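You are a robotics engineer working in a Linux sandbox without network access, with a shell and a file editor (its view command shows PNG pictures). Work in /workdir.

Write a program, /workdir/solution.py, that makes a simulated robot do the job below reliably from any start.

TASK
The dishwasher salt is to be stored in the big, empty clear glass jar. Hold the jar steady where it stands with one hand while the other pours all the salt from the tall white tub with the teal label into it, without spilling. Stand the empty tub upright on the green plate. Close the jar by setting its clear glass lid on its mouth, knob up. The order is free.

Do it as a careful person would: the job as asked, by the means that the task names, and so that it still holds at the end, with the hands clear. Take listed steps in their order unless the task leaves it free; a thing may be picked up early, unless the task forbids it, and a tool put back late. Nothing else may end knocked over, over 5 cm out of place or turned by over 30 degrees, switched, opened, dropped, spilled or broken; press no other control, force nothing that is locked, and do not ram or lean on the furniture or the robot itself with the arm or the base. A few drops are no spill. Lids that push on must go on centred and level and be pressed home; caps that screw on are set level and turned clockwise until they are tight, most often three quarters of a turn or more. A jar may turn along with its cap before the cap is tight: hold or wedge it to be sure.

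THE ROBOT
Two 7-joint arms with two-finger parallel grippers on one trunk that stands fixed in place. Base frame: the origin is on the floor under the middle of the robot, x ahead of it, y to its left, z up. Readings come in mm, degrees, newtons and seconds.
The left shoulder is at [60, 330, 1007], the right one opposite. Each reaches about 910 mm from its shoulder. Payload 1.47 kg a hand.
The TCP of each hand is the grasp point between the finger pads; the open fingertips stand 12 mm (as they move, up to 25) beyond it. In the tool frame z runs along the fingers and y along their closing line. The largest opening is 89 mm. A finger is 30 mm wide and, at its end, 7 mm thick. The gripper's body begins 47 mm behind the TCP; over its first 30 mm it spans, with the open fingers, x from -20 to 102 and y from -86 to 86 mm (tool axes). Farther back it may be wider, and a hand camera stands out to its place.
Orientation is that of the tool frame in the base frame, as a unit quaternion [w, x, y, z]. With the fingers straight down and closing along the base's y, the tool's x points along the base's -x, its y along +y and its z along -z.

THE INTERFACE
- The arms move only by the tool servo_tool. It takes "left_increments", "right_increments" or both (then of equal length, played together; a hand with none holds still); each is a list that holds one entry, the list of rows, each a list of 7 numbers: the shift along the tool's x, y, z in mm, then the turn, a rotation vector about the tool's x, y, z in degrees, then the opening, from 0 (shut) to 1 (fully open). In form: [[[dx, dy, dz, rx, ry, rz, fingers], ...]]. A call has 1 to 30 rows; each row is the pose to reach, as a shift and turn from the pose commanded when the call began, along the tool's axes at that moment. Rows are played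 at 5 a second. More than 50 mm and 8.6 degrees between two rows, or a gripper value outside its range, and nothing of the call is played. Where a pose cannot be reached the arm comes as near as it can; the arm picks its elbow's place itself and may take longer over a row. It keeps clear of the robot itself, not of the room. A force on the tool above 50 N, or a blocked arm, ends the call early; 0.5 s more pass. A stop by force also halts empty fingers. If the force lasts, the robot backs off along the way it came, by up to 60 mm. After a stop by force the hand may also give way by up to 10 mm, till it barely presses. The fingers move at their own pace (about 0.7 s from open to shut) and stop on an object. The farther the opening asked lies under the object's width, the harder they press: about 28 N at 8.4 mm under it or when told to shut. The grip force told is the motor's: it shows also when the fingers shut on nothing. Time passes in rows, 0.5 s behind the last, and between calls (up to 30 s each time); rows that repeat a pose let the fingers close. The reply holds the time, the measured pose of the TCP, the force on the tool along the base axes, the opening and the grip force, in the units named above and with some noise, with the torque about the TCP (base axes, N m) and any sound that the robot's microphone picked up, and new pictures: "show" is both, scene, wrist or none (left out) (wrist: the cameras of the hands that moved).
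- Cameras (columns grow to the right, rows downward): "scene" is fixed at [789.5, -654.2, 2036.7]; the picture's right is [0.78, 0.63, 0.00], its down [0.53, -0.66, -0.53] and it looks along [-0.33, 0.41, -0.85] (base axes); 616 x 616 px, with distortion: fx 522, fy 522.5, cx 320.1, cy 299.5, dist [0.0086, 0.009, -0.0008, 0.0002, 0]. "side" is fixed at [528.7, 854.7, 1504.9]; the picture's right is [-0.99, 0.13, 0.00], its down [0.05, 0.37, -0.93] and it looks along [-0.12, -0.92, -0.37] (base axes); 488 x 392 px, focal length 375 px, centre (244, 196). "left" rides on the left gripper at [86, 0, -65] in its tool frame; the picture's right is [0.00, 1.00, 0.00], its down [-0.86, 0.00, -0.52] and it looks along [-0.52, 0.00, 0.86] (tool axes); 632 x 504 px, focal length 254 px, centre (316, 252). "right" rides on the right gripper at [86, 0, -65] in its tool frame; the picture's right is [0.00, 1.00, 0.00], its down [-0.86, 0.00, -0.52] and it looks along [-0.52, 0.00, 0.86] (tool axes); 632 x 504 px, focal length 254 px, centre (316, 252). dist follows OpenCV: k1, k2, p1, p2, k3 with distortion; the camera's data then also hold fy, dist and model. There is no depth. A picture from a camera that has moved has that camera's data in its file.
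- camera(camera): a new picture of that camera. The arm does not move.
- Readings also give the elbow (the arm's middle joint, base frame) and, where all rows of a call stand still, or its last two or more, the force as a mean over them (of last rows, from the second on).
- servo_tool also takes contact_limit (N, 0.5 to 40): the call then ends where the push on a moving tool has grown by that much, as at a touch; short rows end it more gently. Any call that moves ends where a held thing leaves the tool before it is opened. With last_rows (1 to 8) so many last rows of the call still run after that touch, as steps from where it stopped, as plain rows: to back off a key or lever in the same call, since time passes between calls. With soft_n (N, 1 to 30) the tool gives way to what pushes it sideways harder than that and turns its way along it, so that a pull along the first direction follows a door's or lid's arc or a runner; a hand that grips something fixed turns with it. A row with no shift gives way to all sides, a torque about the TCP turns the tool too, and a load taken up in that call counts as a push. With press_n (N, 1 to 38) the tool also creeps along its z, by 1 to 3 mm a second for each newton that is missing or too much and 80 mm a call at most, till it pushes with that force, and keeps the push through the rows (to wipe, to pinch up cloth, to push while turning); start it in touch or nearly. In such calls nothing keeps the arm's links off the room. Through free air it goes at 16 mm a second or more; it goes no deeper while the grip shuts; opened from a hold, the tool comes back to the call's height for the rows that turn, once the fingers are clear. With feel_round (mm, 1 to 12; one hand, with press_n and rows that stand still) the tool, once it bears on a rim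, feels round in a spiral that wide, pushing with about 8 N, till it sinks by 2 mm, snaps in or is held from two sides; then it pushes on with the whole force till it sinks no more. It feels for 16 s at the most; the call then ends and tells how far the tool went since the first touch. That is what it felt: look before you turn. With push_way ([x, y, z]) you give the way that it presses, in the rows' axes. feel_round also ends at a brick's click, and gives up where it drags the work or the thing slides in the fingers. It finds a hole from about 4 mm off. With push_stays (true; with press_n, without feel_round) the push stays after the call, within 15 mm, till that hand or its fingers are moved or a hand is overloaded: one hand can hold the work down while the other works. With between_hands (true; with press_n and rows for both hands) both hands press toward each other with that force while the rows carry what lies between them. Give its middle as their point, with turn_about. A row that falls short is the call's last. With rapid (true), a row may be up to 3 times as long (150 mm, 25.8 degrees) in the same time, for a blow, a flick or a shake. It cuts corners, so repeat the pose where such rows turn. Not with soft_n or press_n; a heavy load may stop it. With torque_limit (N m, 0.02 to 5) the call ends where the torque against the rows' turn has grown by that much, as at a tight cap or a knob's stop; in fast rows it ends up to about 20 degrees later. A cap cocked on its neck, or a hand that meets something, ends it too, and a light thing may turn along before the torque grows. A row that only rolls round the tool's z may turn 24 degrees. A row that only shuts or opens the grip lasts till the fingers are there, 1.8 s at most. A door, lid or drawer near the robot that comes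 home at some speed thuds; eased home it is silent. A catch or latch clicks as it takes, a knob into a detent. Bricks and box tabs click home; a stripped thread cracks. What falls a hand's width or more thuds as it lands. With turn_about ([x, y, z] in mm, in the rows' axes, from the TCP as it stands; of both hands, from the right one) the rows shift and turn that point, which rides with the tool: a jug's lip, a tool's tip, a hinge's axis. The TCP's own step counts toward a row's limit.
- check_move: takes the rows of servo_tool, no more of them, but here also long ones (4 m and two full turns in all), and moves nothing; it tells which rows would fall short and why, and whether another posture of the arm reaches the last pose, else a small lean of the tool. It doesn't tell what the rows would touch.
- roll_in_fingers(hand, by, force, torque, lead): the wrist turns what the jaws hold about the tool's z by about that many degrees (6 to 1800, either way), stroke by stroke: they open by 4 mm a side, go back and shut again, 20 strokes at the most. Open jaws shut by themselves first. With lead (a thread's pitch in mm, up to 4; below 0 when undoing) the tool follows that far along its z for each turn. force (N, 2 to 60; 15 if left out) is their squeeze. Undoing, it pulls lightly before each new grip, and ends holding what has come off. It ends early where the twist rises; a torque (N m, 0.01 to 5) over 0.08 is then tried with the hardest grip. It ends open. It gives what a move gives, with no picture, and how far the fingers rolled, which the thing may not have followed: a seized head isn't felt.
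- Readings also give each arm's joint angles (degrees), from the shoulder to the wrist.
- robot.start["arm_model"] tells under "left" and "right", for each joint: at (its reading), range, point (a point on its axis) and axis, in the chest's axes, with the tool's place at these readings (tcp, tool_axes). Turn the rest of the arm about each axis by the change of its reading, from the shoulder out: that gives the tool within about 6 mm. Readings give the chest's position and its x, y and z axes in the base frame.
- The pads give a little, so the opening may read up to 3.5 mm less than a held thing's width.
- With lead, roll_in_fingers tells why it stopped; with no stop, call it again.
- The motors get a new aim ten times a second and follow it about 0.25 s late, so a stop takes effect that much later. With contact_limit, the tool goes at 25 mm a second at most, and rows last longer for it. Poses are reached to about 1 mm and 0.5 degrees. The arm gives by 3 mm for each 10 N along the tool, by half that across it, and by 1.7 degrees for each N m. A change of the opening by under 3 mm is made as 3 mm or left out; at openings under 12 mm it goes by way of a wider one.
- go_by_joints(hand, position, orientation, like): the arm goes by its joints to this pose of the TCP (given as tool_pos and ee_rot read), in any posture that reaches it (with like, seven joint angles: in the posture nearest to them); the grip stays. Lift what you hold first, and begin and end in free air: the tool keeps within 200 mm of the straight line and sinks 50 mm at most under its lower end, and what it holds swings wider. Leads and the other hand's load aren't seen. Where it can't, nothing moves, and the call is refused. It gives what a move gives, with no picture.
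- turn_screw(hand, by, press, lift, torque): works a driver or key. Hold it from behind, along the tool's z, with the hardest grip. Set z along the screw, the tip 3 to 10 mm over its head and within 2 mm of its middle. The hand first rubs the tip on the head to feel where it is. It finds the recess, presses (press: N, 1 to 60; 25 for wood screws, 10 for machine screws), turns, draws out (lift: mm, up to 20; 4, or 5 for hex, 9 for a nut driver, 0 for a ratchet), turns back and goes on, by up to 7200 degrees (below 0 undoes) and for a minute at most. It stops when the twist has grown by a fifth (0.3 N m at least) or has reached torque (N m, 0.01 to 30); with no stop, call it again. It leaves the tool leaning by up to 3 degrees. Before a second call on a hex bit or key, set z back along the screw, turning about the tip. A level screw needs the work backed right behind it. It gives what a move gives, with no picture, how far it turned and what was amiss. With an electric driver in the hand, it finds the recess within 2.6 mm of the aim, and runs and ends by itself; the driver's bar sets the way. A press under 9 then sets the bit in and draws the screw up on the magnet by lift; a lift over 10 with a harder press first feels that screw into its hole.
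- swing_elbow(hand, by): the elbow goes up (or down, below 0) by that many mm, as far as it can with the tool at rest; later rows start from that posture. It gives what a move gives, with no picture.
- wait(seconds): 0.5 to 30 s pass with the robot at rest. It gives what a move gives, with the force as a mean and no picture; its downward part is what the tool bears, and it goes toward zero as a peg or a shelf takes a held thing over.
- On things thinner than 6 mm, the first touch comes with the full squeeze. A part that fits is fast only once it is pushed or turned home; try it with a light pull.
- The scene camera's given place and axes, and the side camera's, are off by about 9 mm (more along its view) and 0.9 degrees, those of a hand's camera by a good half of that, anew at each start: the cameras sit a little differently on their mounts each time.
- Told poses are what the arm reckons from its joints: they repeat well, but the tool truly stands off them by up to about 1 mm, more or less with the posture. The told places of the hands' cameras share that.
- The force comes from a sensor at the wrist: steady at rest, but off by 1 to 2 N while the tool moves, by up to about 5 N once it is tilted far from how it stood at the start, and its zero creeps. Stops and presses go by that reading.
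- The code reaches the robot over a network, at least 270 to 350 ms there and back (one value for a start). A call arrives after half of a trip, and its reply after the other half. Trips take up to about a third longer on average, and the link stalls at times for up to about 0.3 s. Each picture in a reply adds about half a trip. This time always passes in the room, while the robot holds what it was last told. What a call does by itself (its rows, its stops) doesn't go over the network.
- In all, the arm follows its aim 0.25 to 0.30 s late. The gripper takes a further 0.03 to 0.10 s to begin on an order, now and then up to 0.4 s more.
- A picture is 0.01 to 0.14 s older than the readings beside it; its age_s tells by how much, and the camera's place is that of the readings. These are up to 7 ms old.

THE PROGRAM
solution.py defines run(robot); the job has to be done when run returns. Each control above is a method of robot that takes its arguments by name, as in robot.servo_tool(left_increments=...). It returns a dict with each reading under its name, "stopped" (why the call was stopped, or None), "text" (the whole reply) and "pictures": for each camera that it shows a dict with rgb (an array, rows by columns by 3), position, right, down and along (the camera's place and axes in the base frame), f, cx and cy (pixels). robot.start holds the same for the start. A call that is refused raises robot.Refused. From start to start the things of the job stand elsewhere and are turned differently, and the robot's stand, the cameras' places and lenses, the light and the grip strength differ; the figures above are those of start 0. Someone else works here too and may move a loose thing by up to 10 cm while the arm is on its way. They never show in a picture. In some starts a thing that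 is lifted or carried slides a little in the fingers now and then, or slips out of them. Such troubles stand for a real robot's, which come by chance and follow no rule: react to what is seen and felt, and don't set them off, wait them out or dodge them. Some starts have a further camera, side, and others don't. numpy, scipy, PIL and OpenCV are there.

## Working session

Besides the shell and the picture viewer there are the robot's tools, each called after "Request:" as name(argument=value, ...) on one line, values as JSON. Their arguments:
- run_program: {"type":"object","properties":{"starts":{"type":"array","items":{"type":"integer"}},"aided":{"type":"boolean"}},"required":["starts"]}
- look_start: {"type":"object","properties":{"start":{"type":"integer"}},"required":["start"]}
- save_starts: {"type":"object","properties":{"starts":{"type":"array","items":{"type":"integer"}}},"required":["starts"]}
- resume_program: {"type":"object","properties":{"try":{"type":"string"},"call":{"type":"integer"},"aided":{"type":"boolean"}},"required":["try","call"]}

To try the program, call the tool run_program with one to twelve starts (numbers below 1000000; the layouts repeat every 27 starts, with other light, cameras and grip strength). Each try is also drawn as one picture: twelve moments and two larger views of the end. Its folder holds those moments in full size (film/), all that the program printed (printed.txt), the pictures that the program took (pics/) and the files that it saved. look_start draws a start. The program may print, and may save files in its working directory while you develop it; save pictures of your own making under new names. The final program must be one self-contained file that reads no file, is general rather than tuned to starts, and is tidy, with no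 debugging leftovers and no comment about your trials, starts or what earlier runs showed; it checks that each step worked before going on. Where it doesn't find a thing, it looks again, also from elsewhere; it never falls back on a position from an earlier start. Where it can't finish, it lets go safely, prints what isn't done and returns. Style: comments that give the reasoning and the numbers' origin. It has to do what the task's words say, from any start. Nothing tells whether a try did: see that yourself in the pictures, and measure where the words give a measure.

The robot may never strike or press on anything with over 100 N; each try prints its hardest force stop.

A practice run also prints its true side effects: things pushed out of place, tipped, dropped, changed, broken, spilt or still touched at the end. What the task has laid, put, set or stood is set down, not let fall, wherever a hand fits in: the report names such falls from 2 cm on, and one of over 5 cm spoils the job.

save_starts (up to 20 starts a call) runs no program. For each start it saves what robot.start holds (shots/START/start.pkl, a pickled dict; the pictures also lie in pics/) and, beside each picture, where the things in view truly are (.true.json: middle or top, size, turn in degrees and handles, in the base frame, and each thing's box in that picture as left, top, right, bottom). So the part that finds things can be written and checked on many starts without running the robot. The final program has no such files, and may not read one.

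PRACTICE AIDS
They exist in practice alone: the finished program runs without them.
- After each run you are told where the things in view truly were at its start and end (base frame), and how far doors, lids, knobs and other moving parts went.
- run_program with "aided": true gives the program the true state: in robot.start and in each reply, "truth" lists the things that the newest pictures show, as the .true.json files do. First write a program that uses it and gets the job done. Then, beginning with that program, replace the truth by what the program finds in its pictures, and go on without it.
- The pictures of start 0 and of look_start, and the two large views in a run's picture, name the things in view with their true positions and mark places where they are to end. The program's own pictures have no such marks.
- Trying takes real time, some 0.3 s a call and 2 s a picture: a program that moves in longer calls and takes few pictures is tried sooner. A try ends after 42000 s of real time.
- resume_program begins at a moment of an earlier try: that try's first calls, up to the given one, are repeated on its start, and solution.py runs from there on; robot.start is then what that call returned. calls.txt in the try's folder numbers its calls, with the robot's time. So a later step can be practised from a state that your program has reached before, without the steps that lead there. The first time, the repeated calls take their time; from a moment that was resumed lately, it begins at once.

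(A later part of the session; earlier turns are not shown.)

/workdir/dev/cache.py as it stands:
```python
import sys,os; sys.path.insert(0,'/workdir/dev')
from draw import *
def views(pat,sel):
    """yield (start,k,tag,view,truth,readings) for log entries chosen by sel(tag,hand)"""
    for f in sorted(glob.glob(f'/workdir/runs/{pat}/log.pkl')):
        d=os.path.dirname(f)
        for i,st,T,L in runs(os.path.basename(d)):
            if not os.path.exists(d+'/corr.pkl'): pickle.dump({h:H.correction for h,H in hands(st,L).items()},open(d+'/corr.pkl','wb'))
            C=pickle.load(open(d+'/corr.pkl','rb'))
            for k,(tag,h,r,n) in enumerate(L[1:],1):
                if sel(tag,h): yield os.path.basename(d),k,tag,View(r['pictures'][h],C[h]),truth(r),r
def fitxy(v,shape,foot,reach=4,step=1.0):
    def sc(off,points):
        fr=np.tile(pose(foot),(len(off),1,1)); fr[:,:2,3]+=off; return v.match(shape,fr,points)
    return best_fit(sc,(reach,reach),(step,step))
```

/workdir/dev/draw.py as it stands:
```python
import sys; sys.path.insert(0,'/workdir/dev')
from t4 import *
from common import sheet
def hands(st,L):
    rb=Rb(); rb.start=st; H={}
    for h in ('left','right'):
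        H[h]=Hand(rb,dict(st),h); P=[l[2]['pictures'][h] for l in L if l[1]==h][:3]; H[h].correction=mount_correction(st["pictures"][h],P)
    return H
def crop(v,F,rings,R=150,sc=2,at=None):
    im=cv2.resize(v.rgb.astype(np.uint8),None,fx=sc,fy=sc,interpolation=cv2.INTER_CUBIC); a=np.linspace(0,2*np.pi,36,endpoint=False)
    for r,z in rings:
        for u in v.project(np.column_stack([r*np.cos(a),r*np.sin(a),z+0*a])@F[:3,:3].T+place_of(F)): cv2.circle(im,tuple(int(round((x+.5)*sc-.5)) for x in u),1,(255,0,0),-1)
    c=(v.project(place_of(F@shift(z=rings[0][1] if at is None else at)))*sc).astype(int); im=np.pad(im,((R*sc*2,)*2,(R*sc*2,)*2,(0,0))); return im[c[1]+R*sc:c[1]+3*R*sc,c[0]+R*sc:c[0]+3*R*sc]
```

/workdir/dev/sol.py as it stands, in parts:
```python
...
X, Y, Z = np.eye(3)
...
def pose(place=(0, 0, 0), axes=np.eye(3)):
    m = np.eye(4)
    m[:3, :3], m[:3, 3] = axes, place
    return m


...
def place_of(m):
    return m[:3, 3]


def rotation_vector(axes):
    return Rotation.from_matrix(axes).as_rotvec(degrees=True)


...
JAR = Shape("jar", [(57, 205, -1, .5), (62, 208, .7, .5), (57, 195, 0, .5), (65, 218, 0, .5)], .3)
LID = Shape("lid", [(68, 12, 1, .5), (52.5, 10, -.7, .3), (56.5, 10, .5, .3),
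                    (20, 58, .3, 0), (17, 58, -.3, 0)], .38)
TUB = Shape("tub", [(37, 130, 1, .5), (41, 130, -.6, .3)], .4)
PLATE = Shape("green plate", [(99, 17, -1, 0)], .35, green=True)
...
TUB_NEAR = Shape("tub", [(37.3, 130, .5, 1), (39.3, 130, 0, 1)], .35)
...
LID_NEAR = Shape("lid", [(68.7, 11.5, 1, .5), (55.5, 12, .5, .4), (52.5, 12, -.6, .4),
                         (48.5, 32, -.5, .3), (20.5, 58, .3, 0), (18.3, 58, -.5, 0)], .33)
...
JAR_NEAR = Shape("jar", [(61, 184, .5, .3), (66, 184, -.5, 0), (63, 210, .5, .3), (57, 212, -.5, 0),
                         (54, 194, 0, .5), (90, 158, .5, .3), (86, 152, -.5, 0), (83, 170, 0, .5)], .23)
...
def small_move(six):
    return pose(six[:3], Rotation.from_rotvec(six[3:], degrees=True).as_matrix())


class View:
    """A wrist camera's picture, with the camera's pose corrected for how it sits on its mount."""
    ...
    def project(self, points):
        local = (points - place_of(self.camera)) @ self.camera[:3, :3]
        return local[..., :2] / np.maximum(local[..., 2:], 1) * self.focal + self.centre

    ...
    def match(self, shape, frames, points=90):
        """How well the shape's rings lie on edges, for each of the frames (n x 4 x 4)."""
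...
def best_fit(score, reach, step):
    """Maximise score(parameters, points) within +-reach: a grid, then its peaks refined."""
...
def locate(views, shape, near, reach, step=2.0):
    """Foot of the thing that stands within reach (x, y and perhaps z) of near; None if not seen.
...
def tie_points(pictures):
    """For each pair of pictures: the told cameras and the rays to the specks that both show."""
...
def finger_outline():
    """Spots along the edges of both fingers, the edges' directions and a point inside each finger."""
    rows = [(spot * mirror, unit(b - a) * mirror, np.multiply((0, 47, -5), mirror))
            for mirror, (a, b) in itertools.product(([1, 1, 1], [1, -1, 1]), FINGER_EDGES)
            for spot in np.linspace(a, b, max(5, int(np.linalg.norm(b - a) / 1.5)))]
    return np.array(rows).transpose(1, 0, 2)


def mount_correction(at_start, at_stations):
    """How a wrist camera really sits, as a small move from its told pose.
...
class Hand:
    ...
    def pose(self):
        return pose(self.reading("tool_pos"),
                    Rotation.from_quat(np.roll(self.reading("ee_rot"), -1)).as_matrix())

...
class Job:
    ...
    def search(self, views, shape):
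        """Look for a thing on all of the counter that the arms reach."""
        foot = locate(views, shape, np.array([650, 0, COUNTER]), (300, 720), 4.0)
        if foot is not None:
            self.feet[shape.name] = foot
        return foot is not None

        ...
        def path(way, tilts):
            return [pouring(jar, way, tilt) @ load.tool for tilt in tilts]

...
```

View /workdir/runs/023_start100/film.png

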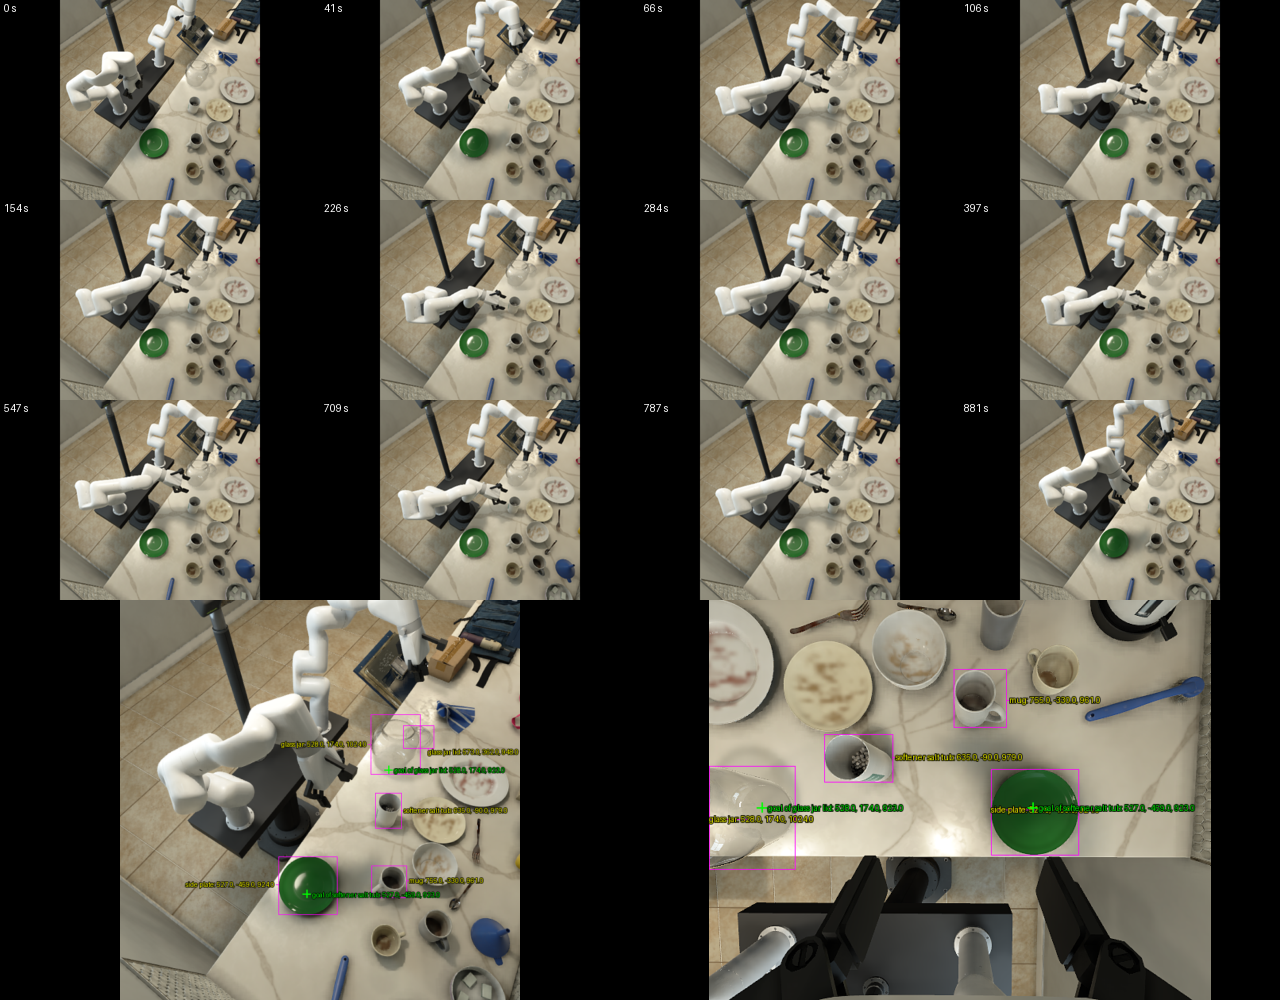

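```bash
cd /workdir; cat runs/023_start100/pics/034_right.json; echo; cat > dev/plain.py <<'E'
"""views of a run without log.pkl"""
from cache import *
import json
from PIL import Image
def pic(f):
    j=json.load(open(f[:-4]+'.json')); d={k:(np.array(v) if isinstance(v,list) else v) for k,v in j.items()}
    d['rgb']=np.array(Image.open(f).convert('RGB')); return d
def load(run,hand,n=999):
    fs=sorted(glob.glob(f'/workdir/runs/{run}/pics/*_{hand}.png'))[:n]; P=[pic(f) for f in fs]
    C=mount_correction(P[0],P[1:4]); return [os.path.basename(f) for f in fs],[View(p,C) for p in P],C
E
cd dev; cat > t32.py <<'E'
from plain import *
ims=[]
for run,foot in (('023_start100',(635,-90,914)),('023_start101',(765,-246,914))):
    fs,V,C=load(run,'right',8); foot=np.array(foot,float); print(run,place_of(C).round(1),rotation_vector(C[:3,:3]).round(2),V[0].focal,V[0].rgb.shape)
    for f,v in zip(fs[1:],V[1:]):
        print(f,place_of(v.tool).round(),[(np.round(a,1),round(float(b),2)) for a,b in (fitxy(v,TUB,foot,16,2),fitxy(v,TUB_NEAR,foot,16,2))])
    ims+=[crop(v,pose(foot),[(39,130)],R=100,sc=2) for v in V[4:7]]
cv2.imwrite('/workdir/v/a.png',np.vstack([np.hstack(ims[:3]),np.hstack(ims[3:])])[...,::-1])
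E
python t32.py
```

```text
{"position": [534.5, -130.5, 1328.5], "right": [0.3888, -0.9213, -0.0054], "down": [-0.7195, -0.3, -0.6264], "along": [0.5754, 0.2475, -0.7796], "f": 253.5, "cx": 316.0, "cy": 252.0, "age_s": 0.015}
023_start100 [-0.6 -6.  -4.2] [ 1.06 -0.37 -0.44] 253.5 (504, 632, 3)
014_right.png [ 525. -290. 1296.] [(array([1.8, 0.4]), 0.63), (array([2.2, 1. ]), 0.78)]
017_right.png [ 501. -199. 1199.] [(array([1.8, 1. ]), 0.71), (array([2.6, 1. ]), 0.8)]
019_right.png [ 526. -110. 1285.] [(array([2. , 0.4]), 0.7), (array([0.4, 0.8]), 0.8)]
034_right.png [ 563. -118. 1225.] [(array([4.6, 1.8]), 0.52), (array([4.2, 1.8]), 0.53)]
036_right.png [ 567. -120. 1088.] [(array([3.8, 1.4]), 0.5), (array([3.2, 1. ]), 0.61)]
039_right.png [ 566. -121. 1007.] [(array([5.6, 2.2]), 0.38), (array([4.2, 1.8]), 0.5)]
044_right.png [ 566. -119. 1224.] [(array([4.6, 1.8]), 0.56), (array([4.2, 2.2]), 0.58)]
023_start101 [1.3 1.4 7. ] [0.63 0.21 0.21] 253.5 (504, 632, 3)
014_right.png [ 525. -290. 1295.] [(array([6.6, 2.6]), 0.71), (array([6.4, 2.6]), 0.77)]
017_right.png [ 500. -199. 1201.] [(array([6.6, 2.8]), 0.59), (array([5.4, 3.6]), 0.55)]
019_right.png [ 526. -110. 1285.] [(array([6.8, 1.4]), 0.71), (array([6.4, 1.6]), 0.76)]
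034_right.png [ 693. -253. 1224.] [(array([4. , 4.4]), 0.64), (array([4.6, 4.6]), 0.51)]
036_right.png [ 690. -251. 1088.] [(array([2.4, 5.8]), 0.44), (array([1.2, 4.4]), 0.55)]
039_right.png [ 689. -250. 1007.] [(array([7.2, 5.8]), 0.35), (array([0.2, 5.4]), 0.43)]
044_right.png [ 688. -250. 1223.] [(array([4.4, 4.6]), 0.69), (array([5. , 4.4]), 0.52)]
```

View /workdir/v/a.png

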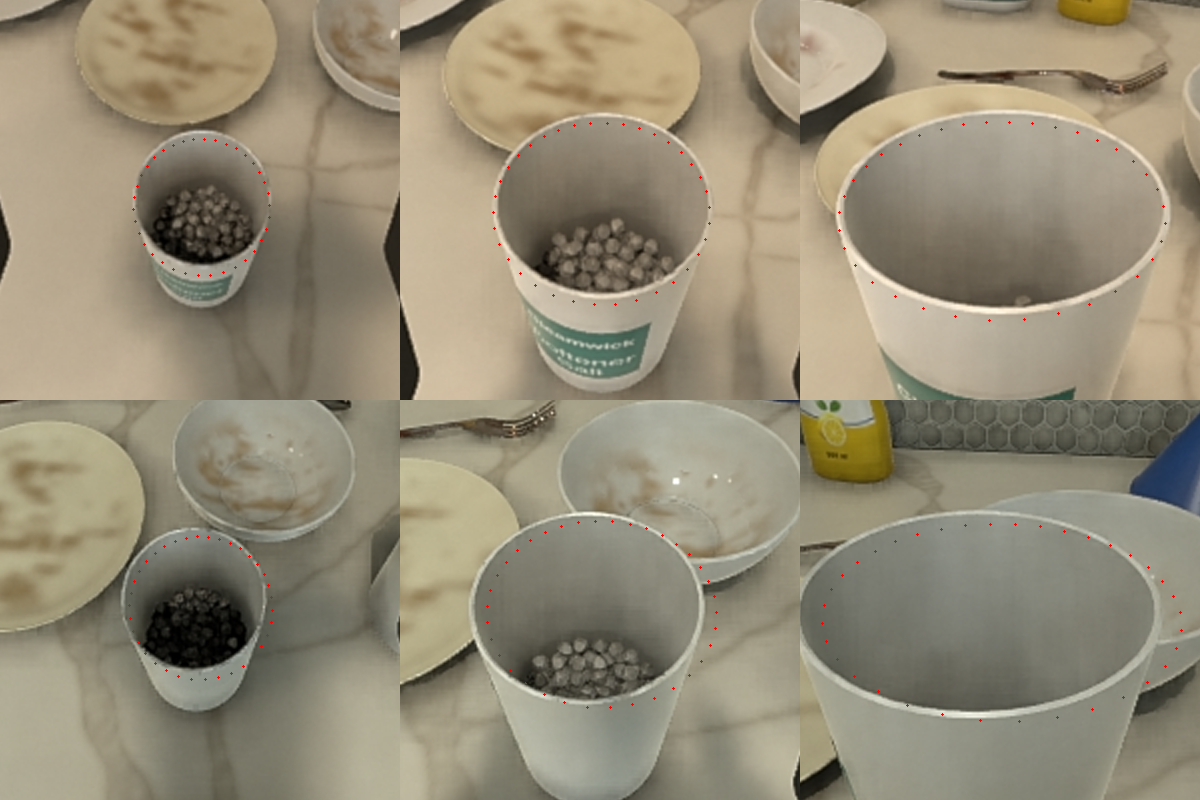

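```bash
cd /workdir/dev; cat > t33.py <<'E'
from plain import *
ims=[]
for run in ('023_start100','023_start101','023_start102'):
    fs=sorted(glob.glob(f'/workdir/runs/{run}/pics/*_right.png'))[:4]; P=[pic(f) for f in fs]; C=mount_correction(P[0],P[1:4])
    grey=np.max([p['rgb'] for p in P],axis=0); v=View(P[0],C); spots,_,_=finger_outline()
    sc=2; im=cv2.resize((255*(grey/255.)**.6).astype(np.uint8),None,fx=sc,fy=sc,interpolation=cv2.INTER_CUBIC)
    for u in v.project(spots@v.tool[:3,:3].T+place_of(v.tool)): cv2.circle(im,tuple(int(round((x+.5)*sc-.5)) for x in u),1,(255,0,0),-1)
    ims.append(im[540:940]); print(run,[len(t[2]) for t in tie_points(P[1:4])],[ (p['f'],p['cx'],p['cy'],p.get('dist')) for p in P[:1]])
cv2.imwrite('/workdir/v/a.png',np.vstack(ims)[...,::-1])
E
python t33.py
```

```text
023_start100 [76, 111, 82] [(253.5, 316.0, 252.0, None)]
023_start101 [57, 118, 55] [(253.5, 316.0, 252.0, None)]
023_start102 [69, 60, 54] [(253.5, 316.0, 252.0, None)]
```

View /workdir/v/a.png

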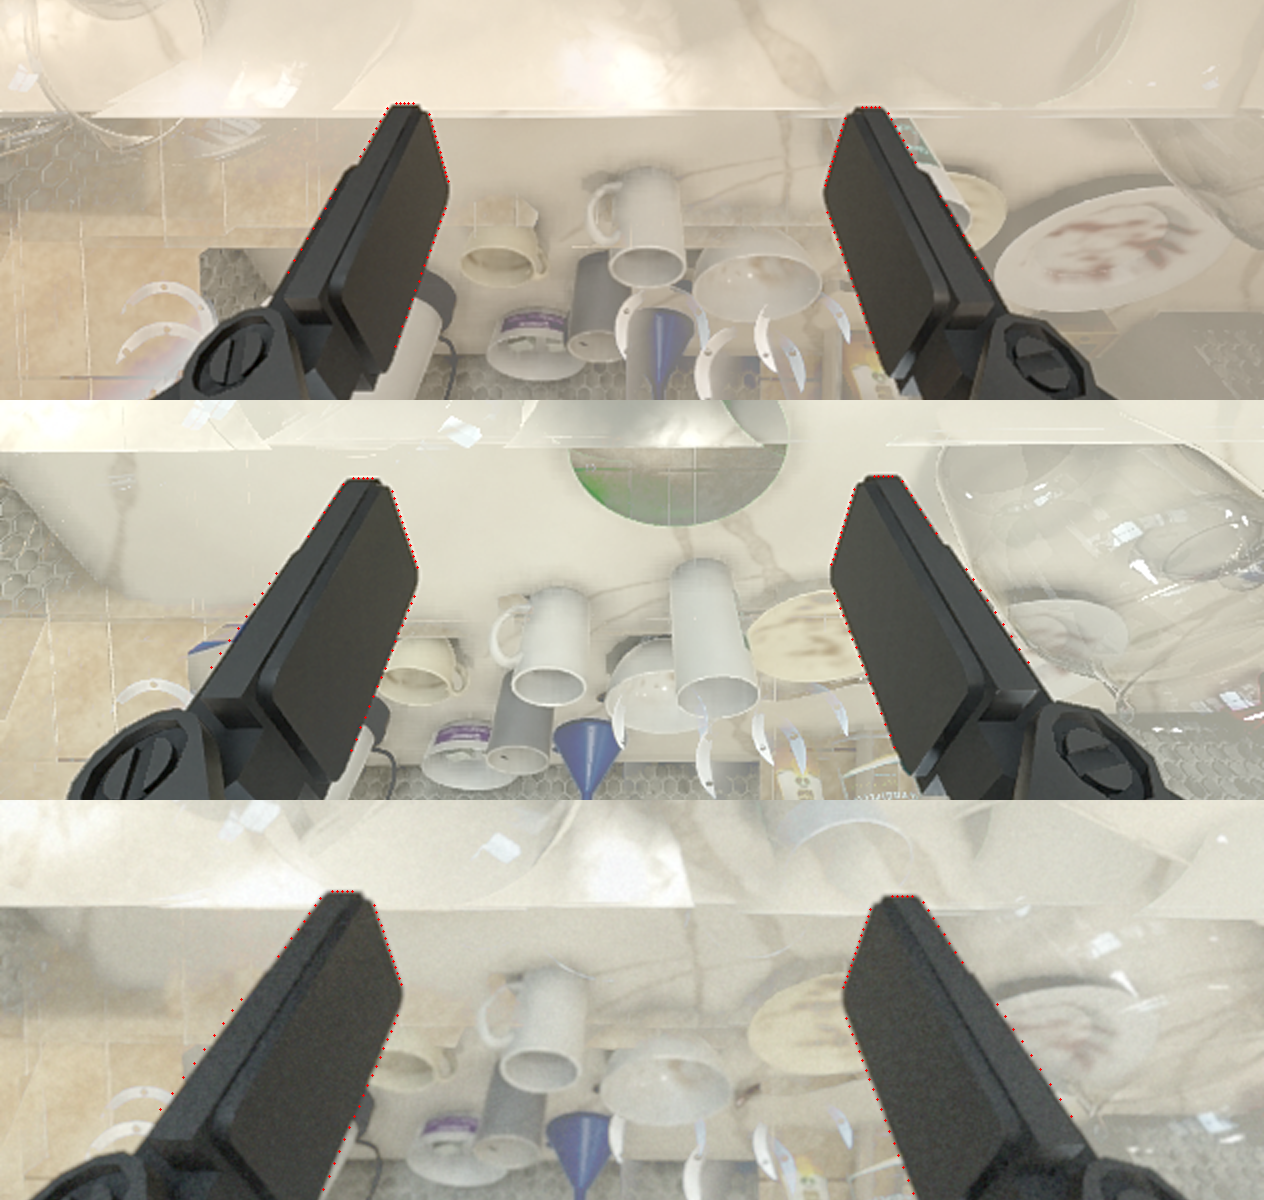

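```bash
cd /workdir/dev; cat > t34.py <<'E'
from plain import *
T={100:((526,172),(635,-90),(527,-459),(573,362)),101:((565,35),(765,-246),(555,-284),(687,281)),102:((561,10),(467,-192),(515,-512),(565,248)),
103:((538,123),(536,-83),(528,-321),(611,387)),104:((494,111),(616,-81),(518,-287),(533,347)),105:((663,107),(701,-83),(633,-367),(644,356)),106:((601,91),(539,-105),(564,-416),(618,309)),
107:((598,111),(672,-97),(629,-320),(602,358)),108:((489,4),(558,-220),(540,-476),(480,269)),109:((517,73),(564,-127),(514,-368),(600,328)),110:((547,27),(604,-138),(528,-566),(511,240)),111:((553,85),(572,-94),(499,-384),(526,323))}
if __name__=='__main__':
  for s,P in T.items():
    for h in ('left','right'):
        fs,V,C=load(f'023_start{s}',h,4); o=[]
        for shape,p in zip((JAR,TUB,PLATE,LID),P):
            if (h,shape) in (('left',PLATE),('right',LID)): continue
            f=np.r_[p,914.]; g=locate(V[1:4],shape,f,(16,16,16)); o.append(f"{shape.name} {None if g is None else np.round(g-f,1)}")
        print(s,h,place_of(C).round(1),rotation_vector(C[:3,:3]).round(2),*o)
E
python t34.py
```

```text
100 left [2.  6.4 8.6] [ 0.37  0.38 -0.19] jar [ 1.4  2.2 -1.8] tub [1.2 3.3 0.3] lid [0.8 1.2 1.5]
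100 right [-0.6 -6.  -4.2] [ 1.06 -0.37 -0.44] jar None tub [ 1.2 -0.2  2.3] green plate [5.4 0.8 0.3]
101 left [-1.1  0.6  0.5] [-0.12 -0.29 -0.26] jar [0.4 1.  0.2] tub None lid [-0.8 -0.4  0.6]
101 right [1.3 1.4 7. ] [0.63 0.21 0.21] jar None tub [3.6 2.8 4.3] green plate [7.6 1.4 4.6]
102 left [-3.6 -0.3  4.4] [-0.85 -0.41  0.19] jar [-1.   0.8  2.9] tub None lid [-1.2 -1.2  0.3]
102 right [ 1.4 -0.5 13.9] [ 0.35  0.07 -0.47] jar [ 1.4 -1.6  2.2] tub [ 1.8  0.  -0.7] green plate [1.8 1.6 2.2]
103 left [-1.8  0.5 17.4] [-0.09  0.23 -0.43] jar [-0.2  0.6 -1.2] tub [-1.   0.1 -1.5] lid [-0.8 -0.2  1.1]
103 right [-2.5  1.2 -6.9] [-0.12 -0.25 -0.21] jar None tub [ 0.2 -0.6  2.1] green plate [2.  1.4 2. ]
104 left [ 2.6 -1.4  6.6] [ 0.03 -0.31 -0.04] jar [ 0.6 -0.2 -0.9] tub [-1.8  0.4 -1.6] lid [-0.6 -1.  -1.2]
104 right [-1.4 -4.8  9.3] [-0.07 -0.1   0.03] jar None tub [-0.8 -1.   0.5] green plate [ 1.6 -0.8  2. ]
105 left [-0.9 -1.4  8.9] [-0.01  0.2  -0.21] jar [ 0.   0.2 -1.4] tub [-0.6  0.8  0.6] lid [ 0.4 -0.8  1.5]
105 right [1.2 0.5 6.8] [0.28 0.38 0.26] jar None tub [-1.2  1.6  1.2] green plate [1.8 2.8 2.1]
106 left [-2.4 -1.8 -2.1] [ 0.17 -0.02 -0.38] jar [ 0.6  1.6 -1. ] tub [0.8 2.3 0.7] lid [2.4 0.6 1.9]
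106 right [ 5.   2.5 -6.3] [0.25 0.07 0.5 ] jar None tub [ 0.2 -0.8  2.6] green plate [1.8 1.2 2.8]
107 left [-1.  -3.4  4.5] [-0.42  0.04  0.17] jar [0.8 0.  2.4] tub [ 0.4 -0.2  1.6] lid [ 1.8 -1.2  1.3]
107 right [0.9 2.9 1.7] [ 0.04 -0.47 -0.17] jar None tub [-1.8 -1.   0.8] green plate [-1.4  0.4  2. ]
108 left [ 2.3 -3.2 -9.1] [ 0.5  -0.    0.34] jar [1.2 0.  2. ] tub None lid [ 3.8 -1.2  0.9]
108 right [ 0.3 -6.4  1.6] [ 0.36 -0.22  0.28] jar [ 1.6 -0.3  1.1] tub [ 1.  -0.2  0.9] green plate [3.4 2.4 4. ]
109 left [5.2 6.  5.1] [ 0.01 -0.08 -0.23] jar [ 0.6  0.8 -1.9] tub [-0.8  1.4 -1.6] lid [ 0.8 -0.4  0.6]
109 right [-1.2  0.1  3.7] [ 0.69 -0.33  0.1 ] jar None tub [0.2 1.  1.9] green plate [1.8 1.2 0.8]
110 left [-4.2  0.8 -0.2] [-0.27 -0.51  0.11] jar [ 1.2  0.8 -0.1] tub [ 0.4  0.2 -1.8] lid [ 1.2  0.  -0.9]
110 right [ 2.6 -0.3  4.4] [-0.09 -0.01 -0.22] jar [ 1.  -3.6  3.9] tub [ 0.  -0.8  0.7] green plate [1.2 1.4 2.8]
111 left [5.1 1.8 1.2] [ 0.23 -0.01 -0.12] jar [0.6 1.  1. ] tub [0.2 1.6 0.8] lid [ 0.4 -0.8 -0.8]
111 right [-2.1 -1.3 -1.9] [-0.18 -0.12 -0.21] jar None tub [ 0.8 -3.2  2.1] green plate [ 1.6 -1.   1.2]
```

```bash
cd /workdir/dev; cat > t35.py <<'E'
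import glob,re,collections,numpy as np
S=collections.defaultdict(list)
for f in sorted(glob.glob('/workdir/runs/01[4-9]_*/out.txt')+glob.glob('/workdir/runs/02[01]_*/out.txt')):
    L=open(f).read().split('\n'); z={}; key=None
    for i,l in enumerate(L):
        m=re.match(r'\d+ (servo_tool|go_by_joints) (\w+) \S+ \[(.*?)\]',l)
        if m: z[m[2]]=float(m[3].split(',')[2])
        m=re.match(r'\d+ camera (\w+) \d+ (\S+)',l)
        if m and i+1<len(L) and L[i+1].strip().startswith('fit'):
            sc=float(L[i+1].split()[-1]); nm=L[i+2].split()[1] if 'locate' in L[i+2] else ''
            tag='<'.join(m[2].split('<')[2:6]) 
            zz=int(round(min(z[m[1]],1220)/10)*10) if 'approach' in tag else 0
            S[m[1],tag,nm,zz].append(sc)
for k,v in sorted(S.items()):
    if len(v)>5: print(k,len(v),np.round(np.percentile(v,[0,5,25,50,100]),2))
E
python t35.py; cat > t36.py <<'E'
from t34 import *
for s,P in T.items():
    fs,V,C=load(f'023_start{s}','right',10); f=np.r_[P[1],914.]; o=[]
    for v in V[4:10]:
        def sc(off,points,shape):
            fr=np.tile(pose(f),(len(off),1,1)); fr[:,:3,3]+=off; return v.match(shape,fr,points)
        a,b=best_fit(lambda o,p:sc(o,p,TUB_NEAR),(12,12,8),(2,2,2))
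        o.append(f"{fitxy(v,TUB,f,12,2)[1]:.2f}/{fitxy(v,TUB_NEAR,f,12,2)[1]:.2f}/{b:.2f}{np.round(a).astype(int)}")
    print(s,*o)
E
python t36.py
```

```text
('left', 'close_jar<attempt', 'lid', 0) 46 [0.44 0.49 0.58 0.62 0.74]
('left', 'stand_tub<attempt', 'green', 0) 39 [0.55 0.68 0.7  0.7  0.72]
('left', 'track<approach<close_jar<attempt', 'jar', 1220) 65 [0.56 0.59 0.62 0.66 0.75]
('left', 'track<approach<grip<pour', 'jar', 1140) 50 [0.25 0.26 0.28 0.3  0.39]
('left', 'track<approach<grip<pour', 'jar', 1170) 36 [0.32 0.35 0.37 0.39 0.48]
('left', 'track<approach<grip<pour', 'jar', 1180) 14 [0.35 0.36 0.38 0.39 0.47]
('left', 'track<approach<grip<pour', 'jar', 1220) 50 [0.56 0.58 0.61 0.63 0.74]
('left', 'track<approach<grip<take', 'lid', 980) 62 [0.   0.56 0.63 0.69 0.79]
('left', 'track<approach<grip<take', 'lid', 1050) 66 [0.03 0.53 0.58 0.6  0.7 ]
('left', 'track<approach<grip<take', 'lid', 1220) 79 [0.   0.06 0.71 0.76 0.84]
('left', 'watch<close_jar<attempt', '', 0) 46 [0.4  0.47 0.48 0.5  0.58]
('left', 'watch<lower<close_jar<attempt', '', 0) 58 [0.43 0.45 0.48 0.51 0.58]
('left', 'watch<take<close_jar<attempt', '', 0) 82 [0.44 0.48 0.61 0.67 0.75]
('left', 'watch<watch_closely<close_jar<attempt', '', 0) 31 [0.47 0.48 0.5  0.53 0.59]
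('left', 'watch<watch_closely<take<close_jar', '', 0) 60 [0.48 0.54 0.62 0.67 0.72]
('right', 'stand_tub<attempt', 'green', 0) 39 [0.64 0.69 0.76 0.79 0.81]
('right', 'track<approach<grip<take', 'tub', 980) 51 [0.43 0.45 0.52 0.65 0.89]
('right', 'track<approach<grip<take', 'tub', 990) 51 [0.43 0.5  0.61 0.81 0.93]
('right', 'track<approach<grip<take', 'tub', 1000) 51 [0.52 0.56 0.73 0.84 0.9 ]
('right', 'track<approach<grip<take', 'tub', 1010) 53 [0.38 0.45 0.64 0.69 0.77]
('right', 'track<approach<grip<take', 'tub', 1090) 53 [0.55 0.58 0.65 0.69 0.78]
('right', 'track<approach<grip<take', 'tub', 1220) 56 [0.03 0.49 0.59 0.64 0.78]
('right', 'track<stand_tub<attempt', 'tub', 0) 39 [0.33 0.54 0.71 0.77 0.85]
('right', 'watch<lower<stand_tub<attempt', '', 0) 39 [0.7  0.77 0.8  0.83 0.9 ]
('right', 'watch<pour<attempt', '', 0) 108 [0.67 0.75 0.79 0.81 0.87]
('right', 'watch<take<pour<attempt', '', 0) 76 [0.63 0.72 0.81 0.84 0.92]
('right', 'watch<take_fallen<stand_tub<attempt', '', 0) 28 [0.54 0.58 0.68 0.76 0.89]
('right', 'watch<watch_closely<pour<attempt', '', 0) 133 [0.43 0.72 0.77 0.81 0.88]
('right', 'watch<watch_closely<take<pour', '', 0) 49 [0.62 0.75 0.81 0.84 0.93]
100 0.52/0.53/0.54[2 0 5] 0.50/0.61/0.72[0 0 6] 0.38/0.50/0.82[-1  0  3] 0.56/0.58/0.59[2 0 5] 0.45/0.60/0.66[1 0 3] 0.37/0.48/0.83[-1  0  3]
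101 0.64/0.51/0.55[3 4 4] 0.44/0.55/0.70[-2  5  4] 0.35/0.43/0.77[-3  5  3] 0.69/0.52/0.55[3 4 4] 0.47/0.56/0.74[-2  5  5] 0.34/0.43/0.77[-3  5  3]
102 0.72/0.66/0.75[ 3 -2 -7] 0.72/0.73/0.73[ 0 -1  0] 0.73/0.79/0.88[0 0 1] 0.71/0.85/0.91[0 0 0] 0.70/0.89/0.89[1 0 0] 0.54/0.74/0.83[ 2 -1  0]
103 0.65/0.61/0.64[ 3  1 -5] 0.67/0.68/0.79[-2  1  3] 0.70/0.86/0.89[-1  1  0] 0.66/0.85/0.91[-1  1  1] 0.66/0.92/0.92[0 1 0] 0.58/0.87/0.87[0 0 0]
104 0.56/0.62/0.62[ 1  1 -1] 0.70/0.70/0.71[ 0 -1  1] 0.73/0.81/0.83[-1  0  1] 0.69/0.80/0.88[-1  0  1] 0.60/0.77/0.89[0 0 1] 0.51/0.73/0.84[0 0 0]
105 0.53/0.56/0.57[ 1  3 -5] 0.69/0.71/0.73[0 2 1] 0.71/0.81/0.83[-1  2  1] 0.70/0.83/0.88[-1  2  0] 0.63/0.84/0.87[0 2 0] 0.48/0.75/0.82[1 2 0]
106 0.68/0.66/0.75[ 4  0 -7] 0.80/0.75/0.75[0 1 0] 0.84/0.85/0.88[-1  1  1] 0.73/0.84/0.91[0 1 1] 0.71/0.88/0.92[0 1 0] 0.57/0.84/0.86[2 1 0]
107 0.55/0.58/0.60[ 0  1 -5] 0.63/0.72/0.72[-2 -1  1] 0.74/0.86/0.89[-1 -1  1] 0.70/0.91/0.91[-1  0  0] 0.68/0.91/0.91[0 0 0] 0.58/0.74/0.78[0 0 0]
108 0.60/0.63/0.63[ 2  2 -1] 0.55/0.69/0.73[ 0 -1  1] 0.52/0.69/0.84[-1 -1  1] 0.51/0.63/0.83[-1 -1  1] 0.45/0.79/0.85[0 0 0] 0.36/0.75/0.75[0 0 0]
109 0.67/0.58/0.62[ 1  2 -3] 0.65/0.67/0.67[2 2 0] 0.65/0.77/0.83[-1  1  1] 0.56/0.75/0.87[0 1 1] 0.52/0.64/0.87[0 1 1] 0.47/0.57/0.77[1 2 0]
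110 0.67/0.68/0.68[ 2  1 -1] 0.73/0.75/0.77[-1  0  3] 0.66/0.80/0.82[-1  0  1] 0.64/0.76/0.85[0 0 1] 0.52/0.71/0.88[0 0 1] 0.53/0.76/0.76[1 1 0]
111 0.65/0.57/0.59[ 5 -1 -7] 0.68/0.68/0.74[ 0 -2  3] 0.67/0.81/0.86[ 0 -2  1] 0.67/0.80/0.91[ 0 -2  1] 0.50/0.69/0.89[ 1 -2  1] 0.44/0.67/0.75[ 4 -1  0]
```

```bash
cd /workdir/dev; cat > t37.py <<'E'
from cache import *
import collections,sys
from multiprocessing import Pool
def fit3(v,shape,f,reach=(10,10,8)):
    def sc(off,points):
        fr=np.tile(pose(f),(len(off),1,1)); fr[:,:3,3]+=off; return v.match(shape,fr,points)
    return best_fit(sc,reach,(2,2,2))
def one(run):
    o={}
    for _,k,tag,v,T,r in views(run,lambda t,h:'track<approach' in t):
        z=v.tool[2,3]
        for key,shape,name,h0,zr,cond in (('tub3',TUB_NEAR,'softener salt tub',65,(1003,1012),'take'),('tub6',TUB_NEAR,'softener salt tub',65,(970,982),'take'),('lid2',LID_NEAR,'glass jar lid',34,(1040,1060),'take'),('lid3',LID_NEAR,'glass jar lid',34,(970,990),'take'),('jar2',JAR_NEAR,'glass jar',110,(1165,1185),'pour'),('jar3',JAR_NEAR,'glass jar',110,(1130,1145),'pour')):
            hand='right' if key[:3]=='tub' else 'left'
            if key in o or not zr[0]<z<zr[1] or 'grip<'+cond not in tag or name not in T or np.linalg.norm(np.array(r[hand+'_tool_pos'])-place_of(v.tool))>3: continue
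            f=np.array(T[name]['centre'])-(0,0,h0)
            if abs(f[2]-914)>2: continue
            a,b=fit3(v,shape,f); o[key]=np.r_[a,b,fitxy(v,shape,f,10,2)[1]]
    return run,o
if __name__=='__main__':
    R=sorted(os.path.basename(os.path.dirname(f)) for f in glob.glob('/workdir/runs/0[12]*/log.pkl'))
    R=list({r.split('_')[1]:r for r in R}.values())
    with Pool(4) as p: O=p.map(one,R)
    pickle.dump(O,open('t37.pkl','wb'))
    for key in ('tub3','tub6','lid2','lid3','jar2','jar3'):
        A=np.array([o[key] for r,o in O if key in o]); print(key,len(A))
        for q in (0,5,50,95,100): print('   ',q,np.round(np.percentile(A,q,axis=0),2))
E
nproc; time python t37.py
```

```text
2multiprocessing.pool.RemoteTraceback: 
"""
Traceback (most recent call last):
  File "/workdir/dev/t37.py", line 10, in one
    for _,k,tag,v,T,r in views(run,lambda t,h:'track<approach' in t):
                         ~~~~~^^^^^^^^^^^^^^^^^^^^^^^^^^^^^^^^^^^^^^
  File "/workdir/dev/cache.py", line 8, in views
    if not os.path.exists(d+'/corr.pkl'): pickle.dump({h:H.correction for h,H in hands(st,L).items()},open(d+'/corr.pkl','wb'))
                                                                                 ~~~~~^^^^^^
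  File "/workdir/dev/draw.py", line 7, in hands
    H[h]=Hand(rb,dict(st),h); P=[l[2]['pictures'][h] for l in L if l[1]==h][:3]; H[h].correction=mount_correction(st["pictures"][h],P)
                                                                                                                  ~~~~~~~~~~~~~~^^^
KeyError: 'left'
"""

The above exception was the direct cause of the following exception:

Traceback (most recent call last):
  File "/workdir/dev/t37.py", line 22, in <module>
    with Pool(4) as p: O=p.map(one,R)
                         ~~~~~^^^^^^^
KeyError: 'left'

real	0m31.456s
user	0m53.409s
sys	0m5.927s
```

```bash
cd /workdir/dev; python - <<'E'
s=open('t37.py').read()
s=s.replace("def one(run):\n    o={}","def one(run):\n    try: return one_(run)\n    except KeyError: return run,{}\ndef one_(run):\n    o={}").replace('Pool(4)','Pool(2)')
open('t37.py','w').write(s)
E
time python t37.py
```

```text
tub3 59
    0 [-1.92 -1.44 -1.92  0.75  0.51]
    5 [-1.65 -1.24 -1.02  0.82  0.63]
    50 [-0.84 -0.16  0.6   0.87  0.83]
    95 [-0.15  1.02  2.26  0.9   0.87]
    100 [0.16 2.   2.56 0.91 0.9 ]
tub6 59
    0 [-0.88 -1.4  -1.76  0.59  0.42]
    5 [-0.36 -0.86 -1.26  0.67  0.48]
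    50 [ 0.4   0.16 -0.16  0.81  0.72]
    95 [1.6  1.2  1.   0.87 0.85]
    100 [2.44 2.36 1.84 0.89 0.89]
lid2 58
    0 [-12.    -2.16  -6.44   0.22   0.16]
    5 [-0.45 -0.86 -0.78  0.53  0.53]
    50 [1.   0.16 0.24 0.6  0.6 ]
    95 [1.84 1.4  1.16 0.66 0.65]
    100 [3.4  8.4  2.76 0.67 0.67]
lid3 58
    0 [ 0.   -2.6  -1.56  0.49  0.49]
    5 [ 0.   -1.16 -1.25  0.58  0.55]
    50 [ 0.6  -0.16 -0.26  0.71  0.7 ]
    95 [1.24 1.17 0.72 0.76 0.76]
    100 [2.6  1.4  1.24 0.79 0.79]
jar2 58
    0 [-1.64 -4.24 -4.56  0.34  0.31]
    5 [-1.4  -1.89 -2.22  0.35  0.35]
    50 [ 0.   -0.16 -0.74  0.41  0.39]
    95 [0.86 0.83 1.   0.47 0.46]
    100 [3.24 1.24 2.2  0.5  0.48]
jar3 58
    0 [-1.68 -7.04 -6.28  0.25  0.25]
    5 [-1.25 -2.38 -2.27  0.27  0.26]
    50 [ 0.16  0.2  -0.24  0.32  0.31]
    95 [0.86 1.17 1.26 0.37 0.37]
    100 [3.56 1.72 1.6  0.42 0.4 ]
real	0m32.044s
user	0m53.428s
sys	0m4.169s
```

```bash
cd /workdir/dev; cat > t38.py <<'E'
from t34 import *
from scipy.optimize import minimize
for s in (100,101,103):
    fs,V,C=load(f'023_start{s}','right',7); P=T[s]; told=[v.camera@np.linalg.inv(C) for v in V]
    def f(x):
        c=C@small_move(x*[1,1,1,.2,.2,.2]); t=0
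        for i,(v,m) in enumerate(zip(V,told)):
            if i==0: continue
            v.camera=m@c; t+=v.match(TUB_NEAR,pose(np.r_[P[1],914.])[None])[0]
            if i<4: t+=v.match(PLATE,pose(np.r_[P[2],914.])[None])[0]
        return -t/9
    rng=np.random.default_rng(0); X=rng.normal(0,3,(1500,6)); sc=[f(x) for x in X]
    r=min((minimize(f,X[i],method='Powell') for i in np.argsort(sc)[:6]),key=lambda r:r.fun)
    print(s,round(-f(np.zeros(6)),2),round(-r.fun,2),np.round(r.x*[1,1,1,.2,.2,.2],2))
E
python t38.py; grep -n "right_gripper_width\|left_gripper" -r ../runs/023_start101/*.txt | head -3; ls ../runs/023_start101/film
```

```text
100 0.53 0.73 [-0.53  0.95  0.99 -0.35  0.1   0.31]
101 0.28 0.68 [ 5.13 -0.45  0.21 -0.93 -0.35 -0.28]
103 0.72 0.76 [ 0.75 -1.31  0.22 -0.34 -0.05  0.11]
00_0s.png
01_41s.png
02_65s.png
03_108s.png
04_140s.png
05_209s.png
06_263s.png
07_364s.png
08_450s.png
09_621s.png
10_727s.png
11_840s.png
```

```bash
cd /workdir/dev; cat > t39.py <<'E'
import glob,re,pickle,numpy as np,os
B={r:o for r,o in pickle.load(open('t37.pkl','rb'))}
rows={'close_jar':[],'stand_tub':[]}
for r,o in B.items():
    L=open(f'/workdir/runs/{r}/out.txt').read().split('\n')
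    for step,key in (('close_jar','lid3'),('stand_tub','tub6')):
        mv=[i for i,l in enumerate(L) if f'play<move<lower<{step}' in l]; fe=[i for i,l in enumerate(L) if f'feel<lower<{step}' in l]
        if not fe or key not in o: continue
        z=lambda i: float(re.search(r'\[(.*?)\]',L[i])[1].split(',')[2])
        rows[step].append((z(fe[-1])-(z(mv[-1])-32),o[key][2]))
for k,A in rows.items():
    A=np.array(A); print(k,len(A),'height',np.round(np.percentile(A[:,0],[0,5,50,95,100]),1),'sd',A[:,0].std().round(2),'minus bias',np.round(np.percentile(A[:,0]-A[:,1],[0,5,50,95,100]),1),(A[:,0]-A[:,1]).std().round(2))
E
python t39.py; grep -n camera ../runs/023_start108/calls.txt | sed -n 28,40p; cat > t40.py <<'E'
from t34 import *
ims=[]
for s,c in ((108,(491,3)),(102,(561,10)),(110,(547,26))):
    fs,V,C=load(f'023_start{s}','left',24); f=np.r_[c,914+210.]
    for n,v in zip(fs,V):
        if v.tool[2,3]>1215 and np.linalg.norm(place_of(v.camera)[:2]-c)<90:
            print(s,n,place_of(v.camera).round(),fitxy(v,LID,f,10,2),fitxy(v,LID_NEAR,f,10,2)); last=v
            if s==108 and len(ims)<3: ims.append(crop(v,pose(f),[(68,12)],R=110,sc=2))
    if s!=108: ims.append(crop(last,pose(f),[(68,12)],R=110,sc=2))
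ims+=[0*ims[0]]*(6-len(ims))
cv2.imwrite('/workdir/v/a.png',np.vstack([np.hstack(ims[:3]),np.hstack(ims[3:6])])[...,::-1])
E
python t40.py
```

```text
close_jar 57 height [-3.1 -2.1 -0.8  1.5  5.2] sd 1.35 minus bias [-2.5 -1.8 -0.5  1.4  5.5] 1.35
stand_tub 47 height [-6.  -1.4 -0.5  0.9  1.1] sd 1.02 minus bias [-6.2 -1.6 -0.3  0.5  0.7] 1.06
79:79 159.2 s camera
81:81 162.1 s camera
83:83 166.5 s camera
85:85 169.3 s camera
88:88 174.1 s camera
90:90 178.9 s camera
92:92 184.1 s camera
93:93 184.8 s camera
100:100 199.6 s camera
107:107 208.9 s camera
110:110 212.5 s camera
116:116 218.3 s camera
118:118 220.6 s camera
108 024_left.png [ 492.    1. 1334.] (array([-0.6, -0.6]), np.float32(0.5668854)) (array([-0.6, -0.4]), np.float32(0.5872504))
108 096_left.png [ 490.   -1. 1333.] (array([ 0.  , -1.76]), np.float32(0.6004841)) (array([ 0.16, -2.  ]), np.float32(0.5995307))
108 114_left.png [ 518.  -16. 1367.] (array([ 7.76, -5.84]), np.float32(0.30365536)) (array([ 7.08, -5.84]), np.float32(0.332439))
108 115_left.png [ 518.  -17. 1366.] (array([ 8.16, -5.84]), np.float32(0.30626503)) (array([ 7.4, -6. ]), np.float32(0.32918724))
108 123_left.png [ 493.   -3. 1372.] (array([ 2.6 , -1.44]), np.float32(0.36765298)) (array([ 1.6 , -1.24]), np.float32(0.43988684))
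108 131_left.png [ 494.   -2. 1334.] (array([ 0.4, -2. ]), np.float32(0.5832636)) (array([ 0.76, -1.76]), np.float32(0.63539654))
102 024_left.png [ 563.   13. 1320.] (array([0.  , 0.56]), np.float32(0.5234758)) (array([-0.6,  0.4]), np.float32(0.40829602))
102 096_left.png [ 562.   11. 1319.] (array([-0.84,  0.6 ]), np.float32(0.58998454)) (array([-1.  ,  0.76]), np.float32(0.42774686))
102 114_left.png [ 586.   -1. 1351.] (array([ 3.56, -2.32]), np.float32(0.35100496)) (array([ 3.16, -2.4 ]), np.float32(0.47006056))
102 115_left.png [ 586.   -1. 1351.] (array([ 3.4 , -2.24]), np.float32(0.370875)) (array([ 3.16, -2.4 ]), np.float32(0.48046282))
102 123_left.png [ 563.   11. 1360.] (array([-1.6 , -0.24]), np.float32(0.598178)) (array([-1.4 , -0.76]), np.float32(0.62402326))
110 024_left.png [ 549.   31. 1324.] (array([2. , 2.4]), np.float32(0.43037903)) (array([0.16, 0.84]), np.float32(0.34277686))
110 098_left.png [ 549.   31. 1325.] (array([2.56, 1.16]), np.float32(0.5269761)) (array([ 0.84, -0.4 ]), np.float32(0.36778158))
110 117_left.png [ 574.   15. 1355.] (array([ 5.76, -2.16]), np.float32(0.31038475)) (array([ 6.6 , -2.76]), np.float32(0.43063036))
110 119_left.png [ 574.   16. 1355.] (array([ 8.84, -4.  ]), np.float32(0.31007865)) (array([ 6.6 , -2.84]), np.float32(0.3659445))
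110 127_left.png [ 550.   29. 1364.] (array([ 1.76, -0.24]), np.float32(0.61739725)) (array([ 1.76, -0.4 ]), np.float32(0.62856543))
```

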